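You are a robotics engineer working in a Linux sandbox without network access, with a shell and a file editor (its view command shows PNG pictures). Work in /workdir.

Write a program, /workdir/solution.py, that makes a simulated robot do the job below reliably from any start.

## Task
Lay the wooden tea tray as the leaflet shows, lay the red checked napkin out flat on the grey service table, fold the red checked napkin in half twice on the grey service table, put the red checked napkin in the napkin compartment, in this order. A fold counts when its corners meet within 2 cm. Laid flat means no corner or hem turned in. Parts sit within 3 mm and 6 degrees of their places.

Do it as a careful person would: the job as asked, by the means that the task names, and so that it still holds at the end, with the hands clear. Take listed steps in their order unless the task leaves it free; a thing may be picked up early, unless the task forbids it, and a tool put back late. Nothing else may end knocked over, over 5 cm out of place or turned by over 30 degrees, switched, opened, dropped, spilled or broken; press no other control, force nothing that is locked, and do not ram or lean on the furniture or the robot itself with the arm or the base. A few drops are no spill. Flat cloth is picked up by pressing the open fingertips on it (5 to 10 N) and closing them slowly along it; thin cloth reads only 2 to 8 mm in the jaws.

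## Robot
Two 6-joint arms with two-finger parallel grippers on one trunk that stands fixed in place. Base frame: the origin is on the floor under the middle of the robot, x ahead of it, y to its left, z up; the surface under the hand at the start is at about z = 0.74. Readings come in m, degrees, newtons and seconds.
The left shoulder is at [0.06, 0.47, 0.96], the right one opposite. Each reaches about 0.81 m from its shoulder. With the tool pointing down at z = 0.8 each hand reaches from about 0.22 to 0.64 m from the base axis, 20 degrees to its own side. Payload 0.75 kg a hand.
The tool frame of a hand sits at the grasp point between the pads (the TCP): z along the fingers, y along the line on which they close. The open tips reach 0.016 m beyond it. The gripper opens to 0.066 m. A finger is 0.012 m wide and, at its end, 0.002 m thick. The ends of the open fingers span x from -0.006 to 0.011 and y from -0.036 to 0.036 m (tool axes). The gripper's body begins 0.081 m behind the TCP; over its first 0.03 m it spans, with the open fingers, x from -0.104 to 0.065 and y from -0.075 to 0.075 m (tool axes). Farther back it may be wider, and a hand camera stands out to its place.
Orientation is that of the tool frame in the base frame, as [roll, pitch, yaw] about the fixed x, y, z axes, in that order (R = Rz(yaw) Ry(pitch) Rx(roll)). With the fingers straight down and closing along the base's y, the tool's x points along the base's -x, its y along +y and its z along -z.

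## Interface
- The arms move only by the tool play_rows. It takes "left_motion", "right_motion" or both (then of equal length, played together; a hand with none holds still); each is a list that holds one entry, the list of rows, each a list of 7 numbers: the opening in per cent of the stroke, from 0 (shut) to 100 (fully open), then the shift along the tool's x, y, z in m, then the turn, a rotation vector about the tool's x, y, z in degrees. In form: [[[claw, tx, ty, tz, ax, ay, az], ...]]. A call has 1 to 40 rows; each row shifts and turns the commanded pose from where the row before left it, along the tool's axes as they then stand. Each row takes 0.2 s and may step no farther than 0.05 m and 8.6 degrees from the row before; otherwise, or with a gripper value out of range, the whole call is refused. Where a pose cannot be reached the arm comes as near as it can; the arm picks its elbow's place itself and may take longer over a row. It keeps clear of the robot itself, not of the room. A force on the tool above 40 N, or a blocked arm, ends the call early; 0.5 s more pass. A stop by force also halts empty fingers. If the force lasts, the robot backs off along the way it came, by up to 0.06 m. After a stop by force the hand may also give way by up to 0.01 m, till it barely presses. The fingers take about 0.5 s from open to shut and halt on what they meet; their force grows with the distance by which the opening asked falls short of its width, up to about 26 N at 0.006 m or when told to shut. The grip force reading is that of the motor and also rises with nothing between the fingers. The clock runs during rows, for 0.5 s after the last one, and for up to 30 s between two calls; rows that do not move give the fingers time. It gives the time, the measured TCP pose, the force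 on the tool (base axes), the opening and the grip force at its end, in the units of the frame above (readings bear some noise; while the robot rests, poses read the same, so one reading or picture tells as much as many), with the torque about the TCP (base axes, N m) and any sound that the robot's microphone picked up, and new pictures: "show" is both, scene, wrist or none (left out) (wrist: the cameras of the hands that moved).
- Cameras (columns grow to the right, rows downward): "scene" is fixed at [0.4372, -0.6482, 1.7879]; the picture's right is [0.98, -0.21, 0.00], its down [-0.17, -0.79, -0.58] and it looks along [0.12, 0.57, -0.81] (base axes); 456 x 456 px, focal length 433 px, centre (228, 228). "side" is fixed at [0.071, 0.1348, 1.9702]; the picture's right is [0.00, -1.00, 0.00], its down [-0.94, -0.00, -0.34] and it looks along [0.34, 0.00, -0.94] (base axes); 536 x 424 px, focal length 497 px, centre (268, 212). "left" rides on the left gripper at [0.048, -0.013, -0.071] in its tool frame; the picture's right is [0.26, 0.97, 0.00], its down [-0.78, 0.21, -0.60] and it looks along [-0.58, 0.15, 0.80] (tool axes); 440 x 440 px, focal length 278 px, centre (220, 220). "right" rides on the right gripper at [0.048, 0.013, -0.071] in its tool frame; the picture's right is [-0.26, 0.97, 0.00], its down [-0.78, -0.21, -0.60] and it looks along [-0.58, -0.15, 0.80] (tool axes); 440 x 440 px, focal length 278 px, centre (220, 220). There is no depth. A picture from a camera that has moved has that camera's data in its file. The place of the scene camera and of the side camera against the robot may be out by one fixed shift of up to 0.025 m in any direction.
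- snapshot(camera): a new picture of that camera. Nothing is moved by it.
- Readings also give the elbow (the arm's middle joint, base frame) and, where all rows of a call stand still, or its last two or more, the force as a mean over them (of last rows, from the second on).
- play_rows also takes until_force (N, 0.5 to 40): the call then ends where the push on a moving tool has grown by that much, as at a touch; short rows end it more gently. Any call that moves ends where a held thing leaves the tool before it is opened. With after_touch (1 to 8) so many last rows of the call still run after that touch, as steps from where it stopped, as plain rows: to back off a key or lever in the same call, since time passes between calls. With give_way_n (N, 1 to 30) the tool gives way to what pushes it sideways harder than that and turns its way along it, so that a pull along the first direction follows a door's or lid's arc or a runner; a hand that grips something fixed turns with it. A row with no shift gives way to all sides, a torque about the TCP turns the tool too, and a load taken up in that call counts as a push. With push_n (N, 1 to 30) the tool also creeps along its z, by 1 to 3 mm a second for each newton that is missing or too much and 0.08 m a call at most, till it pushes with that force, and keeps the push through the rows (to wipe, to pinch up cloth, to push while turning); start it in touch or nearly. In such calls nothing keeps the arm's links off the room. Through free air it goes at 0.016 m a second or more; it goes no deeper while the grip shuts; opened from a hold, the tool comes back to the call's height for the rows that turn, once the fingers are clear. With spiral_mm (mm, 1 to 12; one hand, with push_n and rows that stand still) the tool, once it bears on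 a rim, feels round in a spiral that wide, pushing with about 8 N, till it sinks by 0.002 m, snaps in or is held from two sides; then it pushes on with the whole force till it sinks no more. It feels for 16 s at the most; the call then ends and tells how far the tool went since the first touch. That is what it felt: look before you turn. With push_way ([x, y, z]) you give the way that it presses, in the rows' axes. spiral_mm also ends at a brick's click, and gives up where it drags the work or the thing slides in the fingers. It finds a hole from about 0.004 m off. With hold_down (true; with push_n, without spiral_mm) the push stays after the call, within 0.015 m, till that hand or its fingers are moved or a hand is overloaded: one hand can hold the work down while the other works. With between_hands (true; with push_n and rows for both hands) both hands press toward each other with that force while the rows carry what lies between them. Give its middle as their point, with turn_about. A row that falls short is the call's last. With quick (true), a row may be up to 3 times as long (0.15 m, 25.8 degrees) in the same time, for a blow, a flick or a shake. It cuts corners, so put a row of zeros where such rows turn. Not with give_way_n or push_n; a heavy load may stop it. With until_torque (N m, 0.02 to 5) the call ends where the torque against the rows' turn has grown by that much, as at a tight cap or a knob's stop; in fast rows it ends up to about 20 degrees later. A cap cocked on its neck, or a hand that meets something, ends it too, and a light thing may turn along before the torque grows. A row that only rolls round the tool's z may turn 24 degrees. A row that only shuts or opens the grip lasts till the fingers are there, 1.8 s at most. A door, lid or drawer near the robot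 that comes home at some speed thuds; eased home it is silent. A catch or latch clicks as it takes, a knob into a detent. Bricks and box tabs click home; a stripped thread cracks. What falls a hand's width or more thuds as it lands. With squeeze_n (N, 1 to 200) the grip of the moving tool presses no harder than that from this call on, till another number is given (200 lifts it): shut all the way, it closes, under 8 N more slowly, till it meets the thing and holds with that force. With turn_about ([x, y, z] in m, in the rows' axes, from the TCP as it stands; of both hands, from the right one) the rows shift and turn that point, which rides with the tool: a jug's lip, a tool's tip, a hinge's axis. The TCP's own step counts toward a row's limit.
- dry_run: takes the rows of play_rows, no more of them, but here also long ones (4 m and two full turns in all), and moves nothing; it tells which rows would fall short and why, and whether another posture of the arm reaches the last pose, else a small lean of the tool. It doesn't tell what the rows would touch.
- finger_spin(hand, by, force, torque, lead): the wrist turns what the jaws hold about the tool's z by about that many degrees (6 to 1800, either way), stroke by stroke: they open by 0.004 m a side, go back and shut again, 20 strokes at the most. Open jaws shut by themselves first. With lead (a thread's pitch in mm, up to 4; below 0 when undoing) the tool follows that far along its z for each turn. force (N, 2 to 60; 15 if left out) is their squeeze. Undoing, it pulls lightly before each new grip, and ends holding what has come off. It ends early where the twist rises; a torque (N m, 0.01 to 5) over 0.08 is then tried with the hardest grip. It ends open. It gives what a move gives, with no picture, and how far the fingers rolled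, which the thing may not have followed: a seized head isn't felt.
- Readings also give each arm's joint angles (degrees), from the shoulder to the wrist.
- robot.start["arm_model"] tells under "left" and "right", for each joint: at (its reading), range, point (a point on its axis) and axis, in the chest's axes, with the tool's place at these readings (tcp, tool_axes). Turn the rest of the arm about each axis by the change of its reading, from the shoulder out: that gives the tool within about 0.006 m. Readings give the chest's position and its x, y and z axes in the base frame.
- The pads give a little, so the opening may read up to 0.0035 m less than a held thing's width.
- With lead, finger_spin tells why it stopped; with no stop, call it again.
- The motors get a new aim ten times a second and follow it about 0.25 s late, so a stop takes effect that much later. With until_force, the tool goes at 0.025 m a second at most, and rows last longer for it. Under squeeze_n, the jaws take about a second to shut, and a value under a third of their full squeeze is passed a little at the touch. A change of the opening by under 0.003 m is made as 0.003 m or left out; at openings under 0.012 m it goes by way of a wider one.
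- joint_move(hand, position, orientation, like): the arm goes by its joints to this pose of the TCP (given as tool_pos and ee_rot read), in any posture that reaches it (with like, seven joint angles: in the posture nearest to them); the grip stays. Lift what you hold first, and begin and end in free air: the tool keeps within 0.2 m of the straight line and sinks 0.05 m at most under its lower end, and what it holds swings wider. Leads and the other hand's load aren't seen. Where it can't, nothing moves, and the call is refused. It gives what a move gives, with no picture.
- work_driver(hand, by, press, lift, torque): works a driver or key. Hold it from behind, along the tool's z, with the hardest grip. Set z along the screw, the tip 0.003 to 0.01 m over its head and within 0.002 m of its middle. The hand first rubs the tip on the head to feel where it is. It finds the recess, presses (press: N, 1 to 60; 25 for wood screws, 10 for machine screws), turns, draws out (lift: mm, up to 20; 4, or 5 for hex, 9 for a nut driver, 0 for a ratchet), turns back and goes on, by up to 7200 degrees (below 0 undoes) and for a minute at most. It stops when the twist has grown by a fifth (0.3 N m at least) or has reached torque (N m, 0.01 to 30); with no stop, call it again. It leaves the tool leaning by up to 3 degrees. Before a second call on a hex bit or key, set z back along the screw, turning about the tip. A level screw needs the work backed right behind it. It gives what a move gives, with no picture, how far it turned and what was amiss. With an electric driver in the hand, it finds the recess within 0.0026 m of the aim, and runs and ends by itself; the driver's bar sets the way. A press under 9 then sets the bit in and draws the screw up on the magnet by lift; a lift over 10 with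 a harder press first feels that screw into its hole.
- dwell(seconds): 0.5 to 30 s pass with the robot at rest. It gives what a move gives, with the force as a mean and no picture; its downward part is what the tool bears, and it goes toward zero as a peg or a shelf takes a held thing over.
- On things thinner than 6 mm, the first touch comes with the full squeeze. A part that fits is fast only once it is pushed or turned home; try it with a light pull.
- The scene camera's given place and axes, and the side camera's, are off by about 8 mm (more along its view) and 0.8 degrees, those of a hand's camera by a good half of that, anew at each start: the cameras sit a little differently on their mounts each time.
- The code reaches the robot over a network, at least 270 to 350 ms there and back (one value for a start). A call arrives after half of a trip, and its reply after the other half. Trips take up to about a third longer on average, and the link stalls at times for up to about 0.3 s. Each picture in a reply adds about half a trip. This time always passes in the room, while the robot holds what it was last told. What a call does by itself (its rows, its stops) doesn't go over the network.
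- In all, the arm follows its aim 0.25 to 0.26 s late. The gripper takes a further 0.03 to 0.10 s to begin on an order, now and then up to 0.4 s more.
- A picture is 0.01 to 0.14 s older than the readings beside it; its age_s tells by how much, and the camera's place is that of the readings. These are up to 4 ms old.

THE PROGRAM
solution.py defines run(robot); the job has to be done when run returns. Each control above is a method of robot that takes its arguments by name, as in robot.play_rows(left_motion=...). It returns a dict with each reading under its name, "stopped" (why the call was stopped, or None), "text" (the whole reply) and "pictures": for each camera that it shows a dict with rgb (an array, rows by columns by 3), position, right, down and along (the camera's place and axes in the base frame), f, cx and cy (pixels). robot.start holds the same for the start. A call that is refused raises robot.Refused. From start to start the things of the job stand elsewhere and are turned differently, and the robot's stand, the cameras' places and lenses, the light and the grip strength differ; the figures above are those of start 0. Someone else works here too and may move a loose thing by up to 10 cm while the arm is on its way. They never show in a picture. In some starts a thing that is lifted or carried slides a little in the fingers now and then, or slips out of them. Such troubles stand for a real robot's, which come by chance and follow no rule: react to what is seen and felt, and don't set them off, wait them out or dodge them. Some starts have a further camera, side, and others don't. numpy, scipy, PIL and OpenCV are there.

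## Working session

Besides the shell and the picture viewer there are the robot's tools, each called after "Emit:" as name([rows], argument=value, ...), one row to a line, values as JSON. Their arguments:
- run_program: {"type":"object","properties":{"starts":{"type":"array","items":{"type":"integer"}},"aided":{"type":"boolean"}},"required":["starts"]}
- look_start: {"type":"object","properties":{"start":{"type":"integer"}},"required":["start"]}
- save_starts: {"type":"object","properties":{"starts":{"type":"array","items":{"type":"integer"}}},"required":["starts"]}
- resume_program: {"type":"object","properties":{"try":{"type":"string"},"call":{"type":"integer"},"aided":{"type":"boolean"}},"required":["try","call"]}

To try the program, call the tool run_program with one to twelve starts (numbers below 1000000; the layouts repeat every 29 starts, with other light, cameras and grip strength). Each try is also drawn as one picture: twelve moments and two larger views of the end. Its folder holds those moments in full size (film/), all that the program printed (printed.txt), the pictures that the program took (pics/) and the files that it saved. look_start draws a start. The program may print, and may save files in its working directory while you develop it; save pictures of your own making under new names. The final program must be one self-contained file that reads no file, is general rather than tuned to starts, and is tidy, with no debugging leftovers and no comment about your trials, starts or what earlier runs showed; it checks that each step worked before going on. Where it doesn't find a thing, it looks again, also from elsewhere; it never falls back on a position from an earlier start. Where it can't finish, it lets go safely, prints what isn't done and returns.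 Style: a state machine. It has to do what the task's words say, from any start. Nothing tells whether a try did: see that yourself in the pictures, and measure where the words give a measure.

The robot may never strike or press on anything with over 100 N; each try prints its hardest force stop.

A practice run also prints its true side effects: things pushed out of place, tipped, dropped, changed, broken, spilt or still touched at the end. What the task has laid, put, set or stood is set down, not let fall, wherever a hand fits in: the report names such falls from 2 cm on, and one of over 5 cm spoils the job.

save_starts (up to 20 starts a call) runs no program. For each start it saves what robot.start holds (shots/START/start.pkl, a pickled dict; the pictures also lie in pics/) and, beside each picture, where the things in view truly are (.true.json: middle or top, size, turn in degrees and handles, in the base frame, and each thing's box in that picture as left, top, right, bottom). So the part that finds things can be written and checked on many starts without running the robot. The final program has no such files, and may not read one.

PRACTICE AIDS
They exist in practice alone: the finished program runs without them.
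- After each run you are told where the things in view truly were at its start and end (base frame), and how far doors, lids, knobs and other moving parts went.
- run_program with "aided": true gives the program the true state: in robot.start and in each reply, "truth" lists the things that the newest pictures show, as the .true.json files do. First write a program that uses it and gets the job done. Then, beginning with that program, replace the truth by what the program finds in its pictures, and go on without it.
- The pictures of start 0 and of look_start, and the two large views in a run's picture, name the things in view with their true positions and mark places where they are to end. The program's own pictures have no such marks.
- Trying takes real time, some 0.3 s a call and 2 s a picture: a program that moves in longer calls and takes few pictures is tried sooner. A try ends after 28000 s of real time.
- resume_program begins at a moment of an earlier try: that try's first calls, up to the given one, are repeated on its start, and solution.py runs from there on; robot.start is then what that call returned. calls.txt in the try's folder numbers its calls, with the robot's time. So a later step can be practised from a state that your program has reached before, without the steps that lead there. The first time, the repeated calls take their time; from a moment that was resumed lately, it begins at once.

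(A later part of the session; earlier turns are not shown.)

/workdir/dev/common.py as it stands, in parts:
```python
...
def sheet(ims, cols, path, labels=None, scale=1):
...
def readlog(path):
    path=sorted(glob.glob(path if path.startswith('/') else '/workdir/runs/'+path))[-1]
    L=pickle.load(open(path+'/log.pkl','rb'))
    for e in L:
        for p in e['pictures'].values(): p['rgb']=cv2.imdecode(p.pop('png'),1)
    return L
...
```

View /workdir/view/a.png

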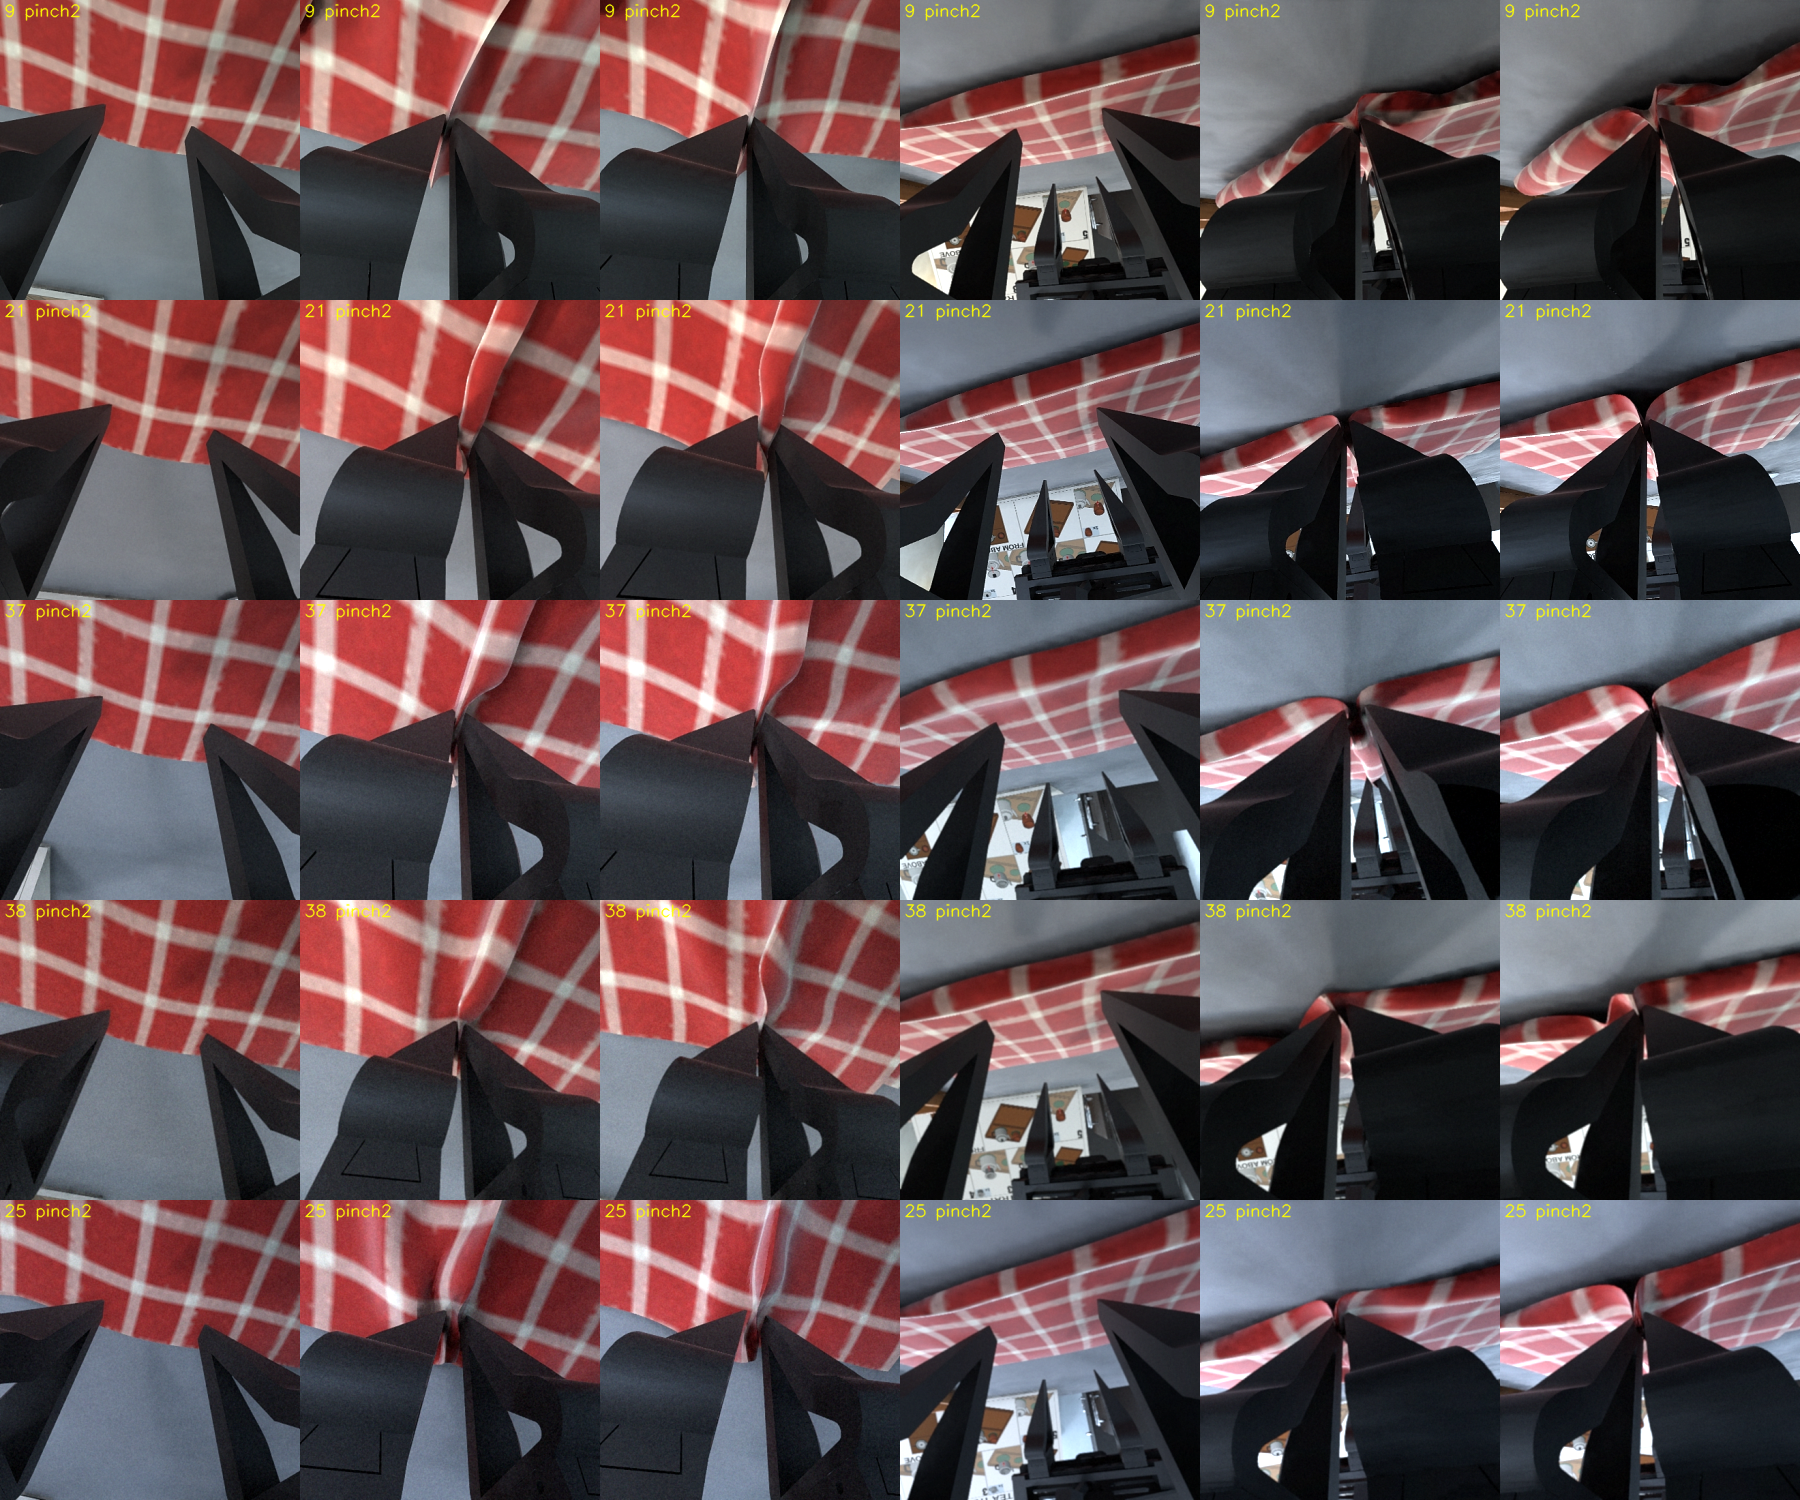

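```bash
cd /workdir/dev; for s in 8 9 17 21 25 37 38 44 46 50 54; do echo "$s: $(grep -E "^  F2 (hang|low)" ../runs/010_start$s/out.txt | tr '\n' ' ')"; done; grep -E "^F2 hang" ../runs/010_start{21,25,37,46}/out.txt; python3 - <<'E'
from common import *
for s in (21,25,37,9):
    L=readlog(f'010_start{s}')
    for e in L:
        if e['tag'] in('F1 done','pinch2','pinched2','F2 hang') and 'truth' in e:
            t=[t for t in e['truth'] if t['name']=='red checked napkin']
            if t: print(s,e['tag'],np.round(np.array(t[0]['own_corners'])*1000).astype(int).tolist())
print(t[0])
E
for r in 008 009; do for d in ../runs/${r}_start*; do echo $d; grep -E "lifted|done" $d/out.txt | cut -c1-170; done; done
```

```text
8:   F2 hang l z160.0 r-0.6 w1.8 f21 F-0 | r z161.4 r23.0 w1.8 f22 F-1 |    F2 low l z13.0 r-22.8 w1.8 f21 F2 | r z12.5 r0.5 w1.8 f21 F-3 |  
9:   F2 hang l z158.3 r-0.1 w1.6 f33 F-0 | r z159.0 r23.1 w1.6 f33 F-0 |    F2 low l z13.8 r-23.0 w1.6 f33 F1 | r z17.4 r1.1 w1.6 f33 F-2 |  
17:   F2 hang l z158.2 r-0.2 w1.7 f33 F-0 | r z152.9 r21.1 w1.7 f33 F0 |    F2 low l z13.4 r-22.9 w1.7 f33 F2 | r z15.1 r0.9 w1.7 f33 F-2 |  
21:   F2 hang l z157.9 r-0.0 w7.6 f31 F-1 | r z159.4 r21.5 w3.5 f4 F0 |    F2 low l z18.7 r-23.5 w7.8 f32 F1 | r z15.3 r0.4 w3.5 f5 F-2 |  
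25:   F2 hang l z158.2 r-0.3 w10.2 f22 F1 | r z157.7 r21.7 w2.4 f23 F-1 |    F2 low l z13.7 r-23.9 w10.2 f23 F1 | r z13.8 r1.0 w2.7 f23 F-2 |  
37:   F2 hang l z160.0 r0.2 w3.5 f5 F-0 | r z158.2 r23.8 w3.2 f10 F-0 |    F2 low l z14.8 r-23.3 w3.5 f6 F3 | r z16.4 r1.0 w3.2 f10 F-1 |  
38:   F2 hang l z157.4 r0.5 w1.9 f33 F-0 | r z155.9 r24.1 w1.7 f33 F1 |    F2 low l z15.3 r-21.5 w1.9 f33 F1 | r z18.9 r0.7 w1.7 f33 F-1 |  
44:   F2 hang l z157.8 r0.6 w1.6 f33 F-1 | r z157.1 r21.8 w1.6 f33 F0 |    F2 low l z12.1 r-20.2 w1.6 f33 F2 | r z16.7 r0.8 w1.8 f33 F-2 |  
46:   F2 hang l z156.6 r0.1 w2.1 f3 F0 | r z156.4 r21.5 w2.0 f32 F-0 |    F2 low l z14.7 r-23.5 w2.1 f5 F2 | r z15.0 r0.9 w2.0 f32 F-2 |  
50:   F2 hang l z157.5 r-0.0 w1.6 f33 F-0 | r z161.6 r24.9 w1.6 f33 F0 |    F2 low l z13.6 r-24.1 w1.6 f33 F1 | r z13.7 r0.6 w1.6 f33 F-1 |  
54:   F2 hang l z159.7 r-0.2 w1.8 f22 F0 | r z153.6 r23.4 w1.8 f22 F-0 |    F2 low l z11.4 r-23.8 w1.8 f22 F1 | r z16.4 r0.9 w1.8 f22 F-3 |  
../runs/010_start21/out.txt:F2 hang [[0.359, 0.187], [0.334, 0.119], [0.431, 0.183], [0.432, 0.184]] top 0.925 open 0.12 d [72, 118, 9, 79, 75, 122]
../runs/010_start25/out.txt:F2 hang [[0.373, 0.199], [0.353, 0.13], [0.428, 0.176], [0.426, 0.2]] top 0.916 open 0.1 d [72, 89, 30, 61, 61, 105]
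../runs/010_start37/out.txt:F2 hang [[0.416, 0.183], [0.429, 0.173], [0.447, 0.175], [0.434, 0.199]] top 0.919 open 0.08 d [17, 18, 32, 29, 32, 32]
../runs/010_start46/out.txt:F2 hang [[0.38, 0.187], [0.345, 0.12], [0.43, 0.174], [0.426, 0.185]] top 0.912 open 0.11 d [76, 101, 12, 47, 52, 104]
21 F1 done [[410, 247, 741], [457, -73, 741], [462, -81, 741], [422, 239, 741]]
21 F1 done [[410, 247, 741], [457, -73, 741], [462, -81, 741], [422, 239, 741]]
21 F1 done [[410, 247, 741], [457, -73, 741], [462, -81, 741], [422, 239, 741]]
21 F1 done [[410, 247, 741], [457, -73, 741], [462, -81, 741], [422, 239, 741]]
21 F1 done [[410, 247, 741], [457, -73, 741], [462, -81, 741], [422, 239, 741]]
21 pinch2 [[410, 247, 741], [457, -73, 741], [462, -81, 741], [422, 239, 741]]
21 pinch2 [[410, 247, 741], [457, -73, 741], [462, -81, 741], [422, 239, 741]]
21 pinch2 [[410, 247, 741], [457, -73, 741], [462, -81, 741], [422, 239, 741]]
21 pinch2 [[417, 244, 741], [454, -76, 741], [459, -85, 741], [430, 235, 741]]
21 pinch2 [[417, 244, 741], [454, -76, 741], [459, -85, 741], [430, 235, 741]]
21 pinch2 [[417, 244, 741], [453, -77, 741], [459, -85, 741], [430, 235, 741]]
21 pinch2 [[417, 244, 741], [453, -77, 741], [459, -85, 741], [430, 235, 741]]
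21 pinch2 [[433, 222, 741], [444, -59, 741], [452, -64, 742], [450, 205, 741]]
21 pinch2 [[428, 222, 741], [447, -55, 741], [457, -55, 741], [445, 205, 741]]
21 pinched2 [[428, 222, 741], [447, -55, 741], [457, -55, 741], [445, 205, 741]]
21 pinched2 [[428, 222, 741], [447, -55, 741], [457, -55, 741], [445, 205, 741]]
21 F2 hang [[360, 187, 741], [334, 119, 741], [431, 183, 763], [432, 183, 772]]
21 F2 hang [[359, 187, 741], [334, 119, 741], [431, 183, 763], [432, 184, 772]]
25 F1 done [[414, 248, 741], [461, -72, 741], [449, -91, 741], [430, 231, 741]]
25 F1 done [[414, 248, 741], [461, -72, 741], [450, -92, 741], [430, 231, 741]]
25 F1 done [[414, 248, 741], [461, -72, 741], [450, -92, 741], [430, 231, 741]]
25 F1 done [[414, 248, 741], [461, -72, 741], [450, -92, 741], [430, 231, 741]]
25 F1 done [[414, 248, 741], [461, -72, 741], [450, -92, 741], [430, 231, 741]]
25 pinch2 [[414, 248, 741], [461, -72, 741], [450, -92, 741], [430, 231, 741]]
25 pinch2 [[414, 248, 741], [461, -72, 741], [450, -92, 741], [430, 231, 741]]
25 pinch2 [[414, 248, 741], [461, -72, 741], [450, -92, 741], [430, 231, 741]]
25 pinch2 [[418, 244, 741], [456, -73, 741], [445, -93, 741], [436, 226, 741]]
25 pinch2 [[418, 244, 741], [456, -73, 741], [445, -93, 741], [436, 226, 741]]
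25 pinch2 [[418, 244, 741], [456, -73, 741], [445, -93, 741], [436, 226, 741]]
25 pinch2 [[428, 224, 741], [451, -57, 741], [450, -66, 741], [446, 203, 741]]
25 pinch2 [[414, 227, 741], [450, -54, 741], [451, -62, 741], [433, 205, 741]]
25 pinched2 [[415, 227, 741], [449, -54, 741], [451, -62, 741], [433, 205, 741]]
25 pinched2 [[415, 227, 741], [449, -54, 741], [451, -62, 741], [433, 205, 741]]
25 F2 hang [[373, 199, 741], [353, 130, 741], [428, 178, 753], [426, 197, 771]]
25 F2 hang [[373, 199, 741], [353, 130, 741], [428, 176, 753], [426, 200, 771]]
37 F1 done [[418, 245, 741], [445, -78, 741], [461, -81, 741], [426, 240, 741]]
37 F1 done [[418, 245, 741], [445, -78, 741], [461, -81, 741], [426, 240, 741]]
37 F1 done [[418, 245, 741], [445, -78, 741], [461, -81, 741], [426, 240, 741]]
37 F1 done [[418, 245, 741], [445, -78, 741], [461, -81, 741], [426, 240, 741]]
37 F1 done [[418, 245, 741], [445, -78, 741], [461, -81, 741], [426, 240, 741]]
37 pinch2 [[418, 245, 741], [445, -78, 741], [461, -81, 741], [426, 240, 741]]
37 pinch2 [[418, 245, 741], [445, -78, 741], [461, -81, 741], [426, 240, 741]]
37 pinch2 [[426, 242, 741], [443, -80, 741], [458, -83, 741], [434, 236, 741]]
37 pinch2 [[426, 242, 741], [443, -80, 741], [458, -83, 741], [435, 236, 741]]
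37 pinch2 [[431, 220, 741], [437, -64, 741], [450, -65, 741], [446, 206, 741]]
37 pinch2 [[418, 221, 741], [442, -60, 741], [456, -61, 741], [435, 208, 741]]
37 pinched2 [[418, 221, 741], [442, -60, 741], [456, -61, 741], [435, 208, 741]]
37 pinched2 [[418, 221, 741], [442, -60, 741], [456, -61, 741], [435, 208, 741]]
37 F2 hang [[416, 178, 760], [429, 175, 758], [447, 176, 760], [434, 191, 776]]
37 F2 hang [[416, 183, 760], [429, 173, 758], [447, 175, 760], [434, 199, 776]]
9 F1 done [[422, 249, 741], [459, -73, 741], [464, -78, 742], [424, 242, 741]]
9 F1 done [[422, 249, 741], [459, -73, 741], [464, -78, 742], [424, 242, 741]]
9 F1 done [[422, 249, 741], [459, -73, 741], [464, -78, 742], [424, 242, 741]]
9 F1 done [[422, 249, 741], [459, -73, 741], [464, -78, 742], [424, 242, 741]]
9 F1 done [[422, 249, 741], [459, -73, 741], [464, -78, 742], [424, 242, 741]]
9 pinch2 [[422, 249, 741], [459, -73, 741], [464, -78, 742], [424, 242, 741]]
9 pinch2 [[421, 248, 741], [459, -73, 741], [464, -78, 742], [424, 242, 741]]
9 pinch2 [[424, 248, 741], [455, -72, 741], [460, -78, 742], [427, 242, 741]]
9 pinch2 [[424, 248, 741], [455, -73, 741], [460, -78, 742], [427, 241, 741]]
9 pinch2 [[424, 247, 741], [455, -73, 741], [460, -78, 742], [427, 241, 741]]
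9 pinch2 [[410, 244, 741], [448, -67, 741], [456, -62, 741], [425, 224, 741]]
9 pinch2 [[398, 241, 741], [450, -62, 741], [457, -56, 741], [412, 222, 741]]
9 pinched2 [[398, 241, 741], [450, -62, 741], [457, -56, 741], [412, 222, 741]]
9 pinched2 [[398, 241, 741], [450, -62, 741], [457, -56, 741], [412, 222, 741]]
9 F2 hang [[276, 200, 744], [291, 83, 741], [430, 173, 755], [422, 189, 754]]
9 F2 hang [[276, 203, 743], [291, 84, 741], [430, 177, 755], [422, 193, 754]]
{'name': 'red checked napkin', 'centre': [0.318, 0.173, 0.816], 'corners': [[0.437, 0.188, 0.898], [0.238, 0.199, 0.765], [0.24, 0.098, 0.765], [0.431, 0.176, 0.868]], 'top_z': 0.915, 'own_corners': [[0.276, 0.203, 0.743], [0.291, 0.084, 0.741], [0.43, 0.177, 0.755], [0.422, 0.193, 0.754]], 'lies_open': 0.13}
../runs/008_start15
F1 done [[0.38, 0.214], [0.461, -0.078], [0.5, -0.089], [0.41, 0.222]] top 0.76 open 0.58 d [303, 41, 324, 31, 326, 304]
F2 done [[0.383, 0.198], [0.463, -0.085], [0.503, -0.097], [0.411, 0.209]] top 0.763 open 0.57 d [294, 42, 320, 30, 318, 299]
done
../runs/008_start17
F1 done [[0.271, 0.102], [0.432, -0.072], [0.39, -0.125], [0.557, 0.117]] top 0.775 open 0.57 d [237, 68, 294, 286, 256, 227]
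F2 done [[0.269, 0.085], [0.303, 0.037], [0.349, 0.058], [0.409, -0.008]] top 0.779 open 0.24 d [59, 51, 91, 168, 86, 115]
done
../runs/008_start21
F1 done [[0.431, 0.291], [0.438, -0.033], [0.441, -0.042], [0.437, 0.28]] top 0.756 open 0.53 d [324, 9, 322, 13, 333, 313]
F2 done [[0.353, 0.214], [0.316, 0.08], [0.429, 0.152], [0.383, 0.203]] top 0.795 open 0.25 d [139, 134, 69, 32, 98, 140]
done
../runs/008_start25
F1 done [[0.347, 0.285], [0.282, -0.032], [0.591, -0.102], [0.655, 0.215]] top 0.742 open 1.0 d [324, 317, 323, 316, 457, 447]
F2 done [[0.338, 0.273], [0.282, -0.031], [0.594, -0.103], [0.654, 0.215]] top 0.753 open 1.0 d [309, 320, 324, 321, 455, 446]
done
../runs/008_start8
F1 done [[0.383, 0.298], [0.298, 0.087], [0.563, 0.087], [0.41, 0.218]] top 0.77 open 0.5 d [227, 265, 201, 84, 277, 172]
F2 done [[0.235, 0.179], [0.308, 0.122], [0.43, 0.179], [0.309, 0.24]] top 0.779 open 0.3 d [93, 135, 136, 96, 195, 118]
done
../runs/008_start9
F1 done [[0.244, 0.187], [0.33, -0.125], [0.636, -0.048], [0.551, 0.264]] top 0.742 open 1.0 d [324, 316, 323, 317, 457, 447]
F2 done [[0.239, 0.162], [0.333, -0.132], [0.644, -0.046], [0.545, 0.262]] top 0.751 open 1.0 d [309, 323, 324, 322, 455, 447]
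done
../runs/009_start15
F1 done [[0.418, 0.256], [0.455, -0.066], [0.456, -0.074], [0.418, 0.247]] top 0.756 open 0.53 d [324, 8, 323, 9, 332, 315]
F2 done [[0.417, 0.1], [0.446, 0.091], [0.445, 0.082], [0.421, 0.098]] top 0.783 open 0.26 d [30, 9, 29, 5, 33, 26]
C done [[0.403, -0.209], [0.382, -0.341], [0.411, -0.292], [0.456, -0.324]] top 0.787 open 0.24 d [134, 57, 56, 127, 84, 76]
done
../runs/009_start17
F1 done [[0.385, 0.266], [0.452, -0.051], [0.455, -0.07], [0.411, 0.25]] top 0.776 open 0.53 d [324, 19, 323, 31, 343, 304]
F2 done [[0.448, 0.104], [0.415, 0.097], [0.429, 0.104], [0.417, 0.102]] top 0.776 open 0.27 d [34, 16, 12, 31, 19, 5]
C done [[0.298, -0.178], [0.291, -0.217], [0.29, -0.212], [0.293, -0.199]] top 0.779 open 0.26 d [40, 5, 13, 22, 35, 18]
done
../runs/009_start21
F1 done [[0.419, 0.247], [0.44, -0.076], [0.452, -0.081], [0.42, 0.241]] top 0.758 open 0.54 d [324, 13, 324, 6, 330, 318]
F2 done [[0.449, 0.068], [0.458, 0.055], [0.436, 0.095], [0.407, 0.104]] top 0.777 open 0.31 d [31, 53, 30, 55, 30, 76]
C done [[0.289, -0.173], [0.304, -0.21], [0.269, -0.259], [0.269, -0.27]] top 0.793 open 0.29 d [41, 60, 13, 101, 89, 70]
done
../runs/009_start25
F1 done [[0.399, 0.258], [0.458, -0.061], [0.46, -0.068], [0.402, 0.248]] top 0.759 open 0.52 d [324, 7, 321, 10, 332, 314]
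F2 done [[0.428, 0.039], [0.486, 0.025], [0.442, 0.116], [0.429, 0.089]] top 0.772 open 0.32 d [60, 101, 30, 50, 78, 86]
C done [[0.405, -0.321], [0.399, -0.319], [0.455, -0.286], [0.446, -0.271]] top 0.787 open 0.25 d [6, 65, 17, 65, 61, 67]
done
../runs/009_start8
F1 done [[0.397, 0.266], [0.457, -0.052], [0.458, -0.078], [0.404, 0.225]] top 0.767 open 0.53 d [324, 26, 308, 42, 349, 282]
../runs/009_start9
F1 done [[0.393, 0.264], [0.454, -0.054], [0.465, -0.075], [0.433, 0.247]] top 0.76 open 0.56 d [324, 24, 324, 43, 347, 302]
F2 done [[0.439, 0.013], [0.487, 0.063], [0.41, 0.135], [0.423, 0.084]] top 0.782 open 0.36 d [69, 105, 53, 73, 125, 67]
C done [[0.423, -0.189], [0.351, -0.184], [0.29, -0.208], [0.346, -0.213]] top 0.793 open 0.27 d [72, 66, 56, 81, 134, 29]
done
```

```bash
cd /workdir/dev; cat common.py | head -80; cat src/b_edges.py src/c_fingers.py; python3 - <<'E'
from common import *
ims=[]
for s in (8,15,37,44,50,54):
    L=readlog(f'010_start{s}')
    for t in('start','F1 done'):
        e=[e for e in L if e['tag']==t and 'left' in e['pictures'] and 'right' in e['pictures']][-1]
        ims+=[e['pictures'][h]['rgb'] for h in('left','right')]
sheet([cv2.resize(i,(330,330),interpolation=cv2.INTER_AREA) for i in ims],4,'/workdir/view/a.png')
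E
```

```text
import pickle, json, glob, os, numpy as np, cv2
from PIL import Image, ImageDraw
def load(s):
    return pickle.load(open(f'/workdir/shots/{s}/start.pkl','rb'))
def truth(s):
    d={}
    for f in glob.glob(f'/workdir/shots/{s}/pics/*.true.json'):
        for t in json.load(open(f))['things']: d[t['name']]=t
    return d
def sheet(ims, cols, path, labels=None, scale=1):
    ims=[np.asarray(i) for i in ims]
    ims=[np.dstack([i]*3) if i.ndim==2 else i for i in ims]
    if scale!=1: ims=[cv2.resize(i,None,fx=scale,fy=scale,interpolation=cv2.INTER_CUBIC if scale>1 else cv2.INTER_AREA) for i in ims]
    h=max(i.shape[0] for i in ims); w=max(i.shape[1] for i in ims)
    rows=(len(ims)+cols-1)//cols
    S=np.zeros((rows*h,cols*w,3),np.uint8)
    for k,i in enumerate(ims):
        r,c=divmod(k,cols); S[r*h:r*h+i.shape[0],c*w:c*w+i.shape[1]]=i
        if labels: cv2.putText(S,str(labels[k]),(c*w+4,r*h+16),0,0.55,(255,255,0),1,cv2.LINE_AA)
    Image.fromarray(S).save(path)
def proj(p,X):
    d=np.asarray(X,float)-p['position']; z=d@p['along']
    return np.stack([p['cx']+p['f']*(d@p['right'])/z,p['cy']+p['f']*(d@p['down'])/z],-1)
def back(p,uv,z):
    uv=np.asarray(uv,float)
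    d=np.asarray(p['along'])+((uv[...,0:1]-p['cx'])*p['right']+(uv[...,1:2]-p['cy'])*p['down'])/p['f']
    return p['position']+d*((z-p['position'][2])/d[...,2:3])
def circ(c,r,z,n=64):
    a=np.linspace(0,2*np.pi,n,endpoint=False); return np.stack([c[0]+r*np.cos(a),c[1]+r*np.sin(a),np.full(n,z)],1)
def crop(im,c,h,k,gain=1.0):
    M=np.array([[k,0,(h-c[0])*k],[0,k,(h-c[1])*k]],float)
    o=cv2.warpAffine(im,M,(int(2*h*k),int(2*h*k)),flags=cv2.INTER_CUBIC)
    return np.clip(o*gain,0,255).astype(np.uint8),(lambda uv:(np.asarray(uv)-c+h)*k)
def dots(im,uv,col=(255,255,0),r=1):
    for u in np.asarray(uv).reshape(-1,2):
        if np.all(np.abs(u)<1e4): cv2.circle(im,(int(round(u[0]*16)),int(round(u[1]*16))),r*16,col,-1,cv2.LINE_AA,4)
def ortho(p,x0,x1,y0,y1,z,res=0.001):
    """rows: x falling, columns: y falling (as the robot sees it)"""
    X,Y=np.meshgrid(np.arange(x1,x0,-res),np.arange(y1,y0,-res),indexing='ij')
    uv=proj(p,np.stack([X,Y,np.full_like(X,z)],-1)).astype(np.float32)
    return cv2.remap(p['rgb'],uv[...,0]-0.5,uv[...,1]-0.5,cv2.INTER_CUBIC)
def readlog(path):
    path=sorted(glob.glob(path if path.startswith('/') else '/workdir/runs/'+path))[-1]
    L=pickle.load(open(path+'/log.pkl','rb'))
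    for e in L:
        for p in e['pictures'].values(): p['rgb']=cv2.imdecode(p.pop('png'),1)
    return L
np.set_printoptions(precision=4,suppress=True,linewidth=200)
from scipy.spatial.transform import Rotation as _Rot
def views(L,lib,h):
    """calibrated views of a log: [(entry, View, tool)]"""
    Pose,View=lib['Pose'],lib['View']
    tool=lambda e:Pose(np.array(e[h+'_tool_pos']),_Rot.from_euler('xyz',e[h+'_ee_rot'],degrees=True).as_matrix())
    es=[e for e in L if h in e['pictures']]
    best=None
    for e in [e for e in es if e[h+'_grip_width']>.0655][:4]:
        m=tool(e).inverse()@View(e['pictures'][h]).camera; m.R=_Rot.from_matrix(m.R).as_matrix()
        r=lib['locate_camera'](e['pictures'][h],m,0.066)
        if best is None or r[1]>best[1]: best=r
    out=[]
    for e in es:
        v=View(e['pictures'][h],tool(e)@best[0]); lib['hide_fingers'](v,tool(e),e[h+'_grip_width']); out.append((e,v,tool(e)))
    return out
def truths(L):
    T={}
    for e in L:
        for t in e.get('truth',[]): T[t['name']]=t
        e['T']=dict(T)
    for e in L: e['T']={**T,**e['T']}
def draw(v,pts,k=1,gain=1.3,c=None,h=220,mask=False):
    im=v.rgb.copy()
    if mask: im[...,2]=np.where(v.clear<.5,np.maximum(im[...,2],90),im[...,2])
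    im,T=crop(im,np.array([220,220]) if c is None else c,h,k,gain)
    for P,col in zip(pts,[(255,255,0),(0,255,255),(255,0,255),(0,255,0)]*5): dots(im,T(v.project(P)),col)
    return im
def scatter(x,y,c=None,w=260,h=220,title=''):
    im=np.full((h,w,3),255,np.uint8); x=np.asarray(x,float); y=np.asarray(y,float); c=np.zeros(len(x),int) if c is None else np.asarray(c,int)
    x0,x1,y0,y1=x.min(),x.max(),y.min(),y.max(); U=lambda a:10+(a-x0)/(x1-x0+1e-12)*(w-20); V=lambda b:h-16-(b-y0)/(y1-y0+1e-12)*(h-36)
    cv2.line(im,(0,int(V(0))),(w,int(V(0))),(200,200,200)); cv2.line(im,(int(np.clip(U(0),-9,w+9)),0),(int(np.clip(U(0),-9,w+9)),h),(200,200,200))
    for a,b,k in zip(x,y,c): cv2.circle(im,(int(U(a)),int(V(b))),1,[(220,0,0),(0,0,220),(0,160,0),(200,0,200),(0,0,0)][k%5],-1)


# ---------------------------------------------------------------- pictures and edge models

LIGHT, GREEN, WARM = 0, 1, 2


class View:
    """A picture with the pose of its camera (x right, y down, z along the view)."""

    def __init__(self, picture, camera=None):
        axes = np.stack([picture[k] for k in ("right", "down", "along")], 1)
        self.camera = camera or Pose(np.array(picture["position"], float), axes)
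        self.picture, self.rgb = picture, picture["rgb"]
        self.f = picture["f"]
        self.centre = np.array([picture["cx"], picture["cy"]]) - 0.5
        self.clear = np.ones(self.rgb.shape[:2], np.float32)
        r, g, b = np.moveaxis(cv2.GaussianBlur(self.rgb.astype(np.float32), (0, 0), 0.7), 2, 0)
        total = r + g + b
        scale = max(float(np.percentile(total, 70)), 60.0)
        self.channels = [total / scale, 3 * (g - r) / scale, 3 * (r - b) / scale]

    def project(self, points):
        local = (np.asarray(points) - self.camera.p) @ self.camera.R
        return self.centre + self.f * local[..., :2] / np.maximum(local[..., 2:], 1e-3)

    def on_plane(self, pixels, z):
        flat = (np.asarray(pixels, float) - self.centre) / self.f
        rays = np.concatenate([flat, np.ones_like(flat[..., :1])], -1) @ self.camera.R.T
        return self.camera.p + rays * (z - self.camera.p[2]) / np.minimum(rays[..., 2:], -1e-3)

    def sees(self, points):
        return sample(self.clear, self.project(points)) > 0.99


def sample(image, pixels, outside=0.0):
    """Bilinear values of an image at an array of pixel positions."""
    where = [pixels[..., 1], pixels[..., 0]]
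    return ndimage.map_coordinates(image, where, order=1, cval=outside)


@dataclass
class Outline:
    """Points on a thing's edges; a channel rises (sign 1), falls (-1) or does either (0) along `across`."""
    points: np.ndarray
    along: np.ndarray
    across: np.ndarray
    sign: np.ndarray
    channel: np.ndarray

    def __add__(self, other):
        return Outline(*(np.concatenate(pair) for pair in zip(vars(self).values(), vars(other).values())))

    def __getitem__(self, chosen):
        return Outline(*(values[chosen] for values in vars(self).values()))


def ring(radius, z, sign, channel=LIGHT, centre=(0.0, 0.0), count=60):
    angles = np.arange(count) * 360.0 / count
    return Outline(at_height(centre, z) + radius * heading(angles), heading(angles + 90), heading(angles),
                   np.full(count, sign), np.full(count, channel))


def segment(start, end, across, sign, channel=LIGHT, count=20):
    start, end = np.array(start, float), np.array(end, float)
    points = start + (np.arange(count)[:, None] + 0.5) / count * (end - start)
    return Outline(points, np.tile(unit(end - start), (count, 1)), np.tile(np.array(across, float), (count, 1)),
                   np.full(count, sign), np.full(count, channel))


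def edge_profiles(view, outline, pose, reach):
    """How strongly the picture changes at half-pixel steps across each projected outline point."""
    pixels = view.project(pose(outline.points))
    tangent = unit(view.project(pose(outline.points + 1e-4 * outline.along)) - pixels)
    normal = tangent[:, ::-1] * [1, -1]
    outward = view.project(pose(outline.points + 1e-4 * outline.across)) - pixels
    normal *= np.where(np.sum(normal * outward, 1) < 0, -1, 1)[:, None]
    steps = np.arange(-reach - 1.5, reach + 1.51, 0.5)
    grid = pixels[:, None] + steps[:, None] * normal[:, None]
    values = np.zeros(grid.shape[:2])
    for channel in np.unique(outline.channel):
        rows = outline.channel == channel
        for side in (-1, 0, 1):
            values[rows] += sample(view.channels[channel], grid[rows] + side * tangent[rows, None]) / 3
    slope = values[:, 4:] - values[:, :-4]
    slope = np.where(outline.sign[:, None] == 0, np.abs(slope), slope * outline.sign[:, None])
    clear = ndimage.minimum_filter1d(sample(view.clear, grid), 7, axis=1)[:, 2:-2] > 0.99
    return pixels, normal, steps[2:-2], slope * clear, clear[:, clear.shape[1] // 2]


def nearest_edges(view, outline, pose, reach):
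    """For each outline point: the edge found near it, its normal, its strength, and whether it is in view."""
    pixels, normal, steps, slope, visible = edge_profiles(view, outline, pose, reach)
    inner = slope[:, 1:-1]
    peaks = (inner >= slope[:, :-2]) & (inner > slope[:, 2:])
    appeal = peaks * np.sqrt(np.maximum(inner, 0)) * np.exp(-0.5 * (steps[1:-1] / (0.7 * reach)) ** 2)
    rows, best = np.arange(len(pixels)), np.argmax(appeal, 1) + 1
    before, peak, after = (slope[rows, best + k] for k in (-1, 0, 1))
    offset = steps[best] + 0.25 * np.clip((before - after) / np.minimum(before - 2 * peak + after, -1e-9), -1, 1)
    strength = np.where(appeal.max(1) > 0, peak, 0.0)
    return pixels + offset[:, None] * normal, normal, strength, visible


@dataclass
class Fit:
    """A fitted pose, the shares of the outline that were confirmed and in view, and the confirming edges."""
    pose: Pose
    support: float
    seen: float
    points: np.ndarray
    edges: np.ndarray
    normal: np.ndarray


def fit_outline(view, shape, start, spread, reaches, prior=None):
    """Moves and turns a model until its outline lies on the picture's edges.

    shape(pose) gives the outline; spread holds the prior's widths (three shifts, three turns).
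    """
    prior, pose = prior or start, start
    spread = np.maximum(np.array(spread, float), 1e-7)
    probe = np.array([1e-4] * 3 + [0.05] * 3)

    def varied(base, change):
        return Pose(base.p + change[:3], turn(change[3:]) @ base.R)

    for reach in reaches:
        outline = shape(pose)
        edges, normal, strength, visible = nearest_edges(view, outline, pose, reach)
        trust = np.clip(strength / 0.08, 0, 1) ** 2

        def misses(candidate):
            return np.sum((view.project(candidate(outline.points)) - edges) * normal, 1)

        now = misses(pose)
        slopes = np.stack([(misses(varied(pose, d)) - now) / d.sum() for d in np.diag(probe)], 1) * spread
        drift = np.r_[pose.p - prior.p, turn_vector(pose.R @ prior.R.T)] / spread
        change = np.zeros(6)
        for width in np.geomspace(reach, max(0.15 * reach, 0.45), 5):
            weight = trust / (1 + ((now + slopes @ change) / width) ** 2) ** 2
            normal_matrix = (slopes.T * weight) @ slopes + np.eye(6)
            change = -np.linalg.solve(normal_matrix, (slopes.T * weight) @ now + drift)
        pose = varied(pose, change * spread)
    hits = (np.abs(misses(pose)) < 0.9) & (strength > 0.035) & visible
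    return Fit(pose, hits.sum() / max(visible.sum(), 1), visible.mean(), outline.points[hits], edges[hits], normal[hits])


# ---------------------------------------------------------------- the hand as its camera sees it

FULL_OPENING = 0.066
TIP = np.array([0.003, 0.0, 0.015])     # middle between the finger ends, in the tool frame


def finger_outline(opening):
    """The straight silhouette edges near both finger ends, in the tool frame."""
    parts = []
    for side in (1, -1):
        def at(x, y, z):
            return x, side * (opening / 2 + y), z
        parts += [segment(at(0.0085, 0.0025, 0.014), at(0.0146, 0.0155, -0.016), (1, 0, 0), 1, count=20),
                  segment(at(-0.00185, 0.0001, 0.014), at(-0.01615, 0.004, -0.026), (0, -side, 0), 1, count=24),
                  segment(at(0.007, 0.0, 0.0151), at(-0.001, 0.0, 0.01495), (0, -side, 0), 1, count=8)]
    return sum(parts[1:], parts[0])


def hide_fingers(view, tool, opening):
    """Marks the parts of a hand camera's picture that the fingers cover."""
    mask = np.zeros(view.clear.shape, np.uint8)
    tip = [(0.0083, 0.0, 0.015), (0.0083, 0.0022, 0.015), (-0.0016, 0.0, 0.015), (-0.0016, 0.0022, 0.015)]
    shank = [(0.0185, 0.024, -0.035), (0.0185, 0.0, -0.035), (-0.025, 0.0065, -0.051), (-0.025, 0.03, -0.051)]
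    root = [(0.0185, 0.0, -0.029), (0.0185, 0.06, -0.029), (0.02, 0.0, -0.06), (-0.03, 0.008, -0.075),
            (-0.03, 0.06, -0.075), (0.02, 0.06, -0.06)]
    for side in (1, -1):
        for corners in (tip + shank, root):
            points = (np.array(corners) + [0, opening / 2, 0]) * [1, side, 1]
            hull = cv2.convexHull(np.round(view.project(tool(points))).astype(np.int32))
            cv2.fillConvexPoly(mask, hull, 1)
    view.clear = 1 - cv2.dilate(mask, np.ones((5, 5), np.uint8)).astype(np.float32)


def locate_camera(picture, given_mount, opening):
    """The true place of a hand camera in the tool frame, from where it sees the fingers."""
    view, outline, still = View(picture, given_mount), finger_outline(opening), Pose(np.zeros(3))
    smooth = cv2.GaussianBlur(view.channels[LIGHT], (0, 0), 1.5)
    normal = edge_profiles(view, outline, still, 1)[1]
    shifts = np.stack(np.meshgrid(*[np.arange(-0.012, 0.0121, 0.001)] * 3), -1).reshape(-1, 1, 3)
    pixels = view.project(outline.points + shifts)
    rise = np.clip(sample(smooth, pixels + normal) - sample(smooth, pixels - normal), -0.1, 0.1).sum(1)
    fit = fit_outline(view, lambda _: outline, Pose(shifts[np.argmax(rise), 0]),
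                      [0.004] * 3 + [0.4] * 3, (6, 4, 2, 2), still)
    return fit.pose.inverse() @ given_mount, fit.support
```

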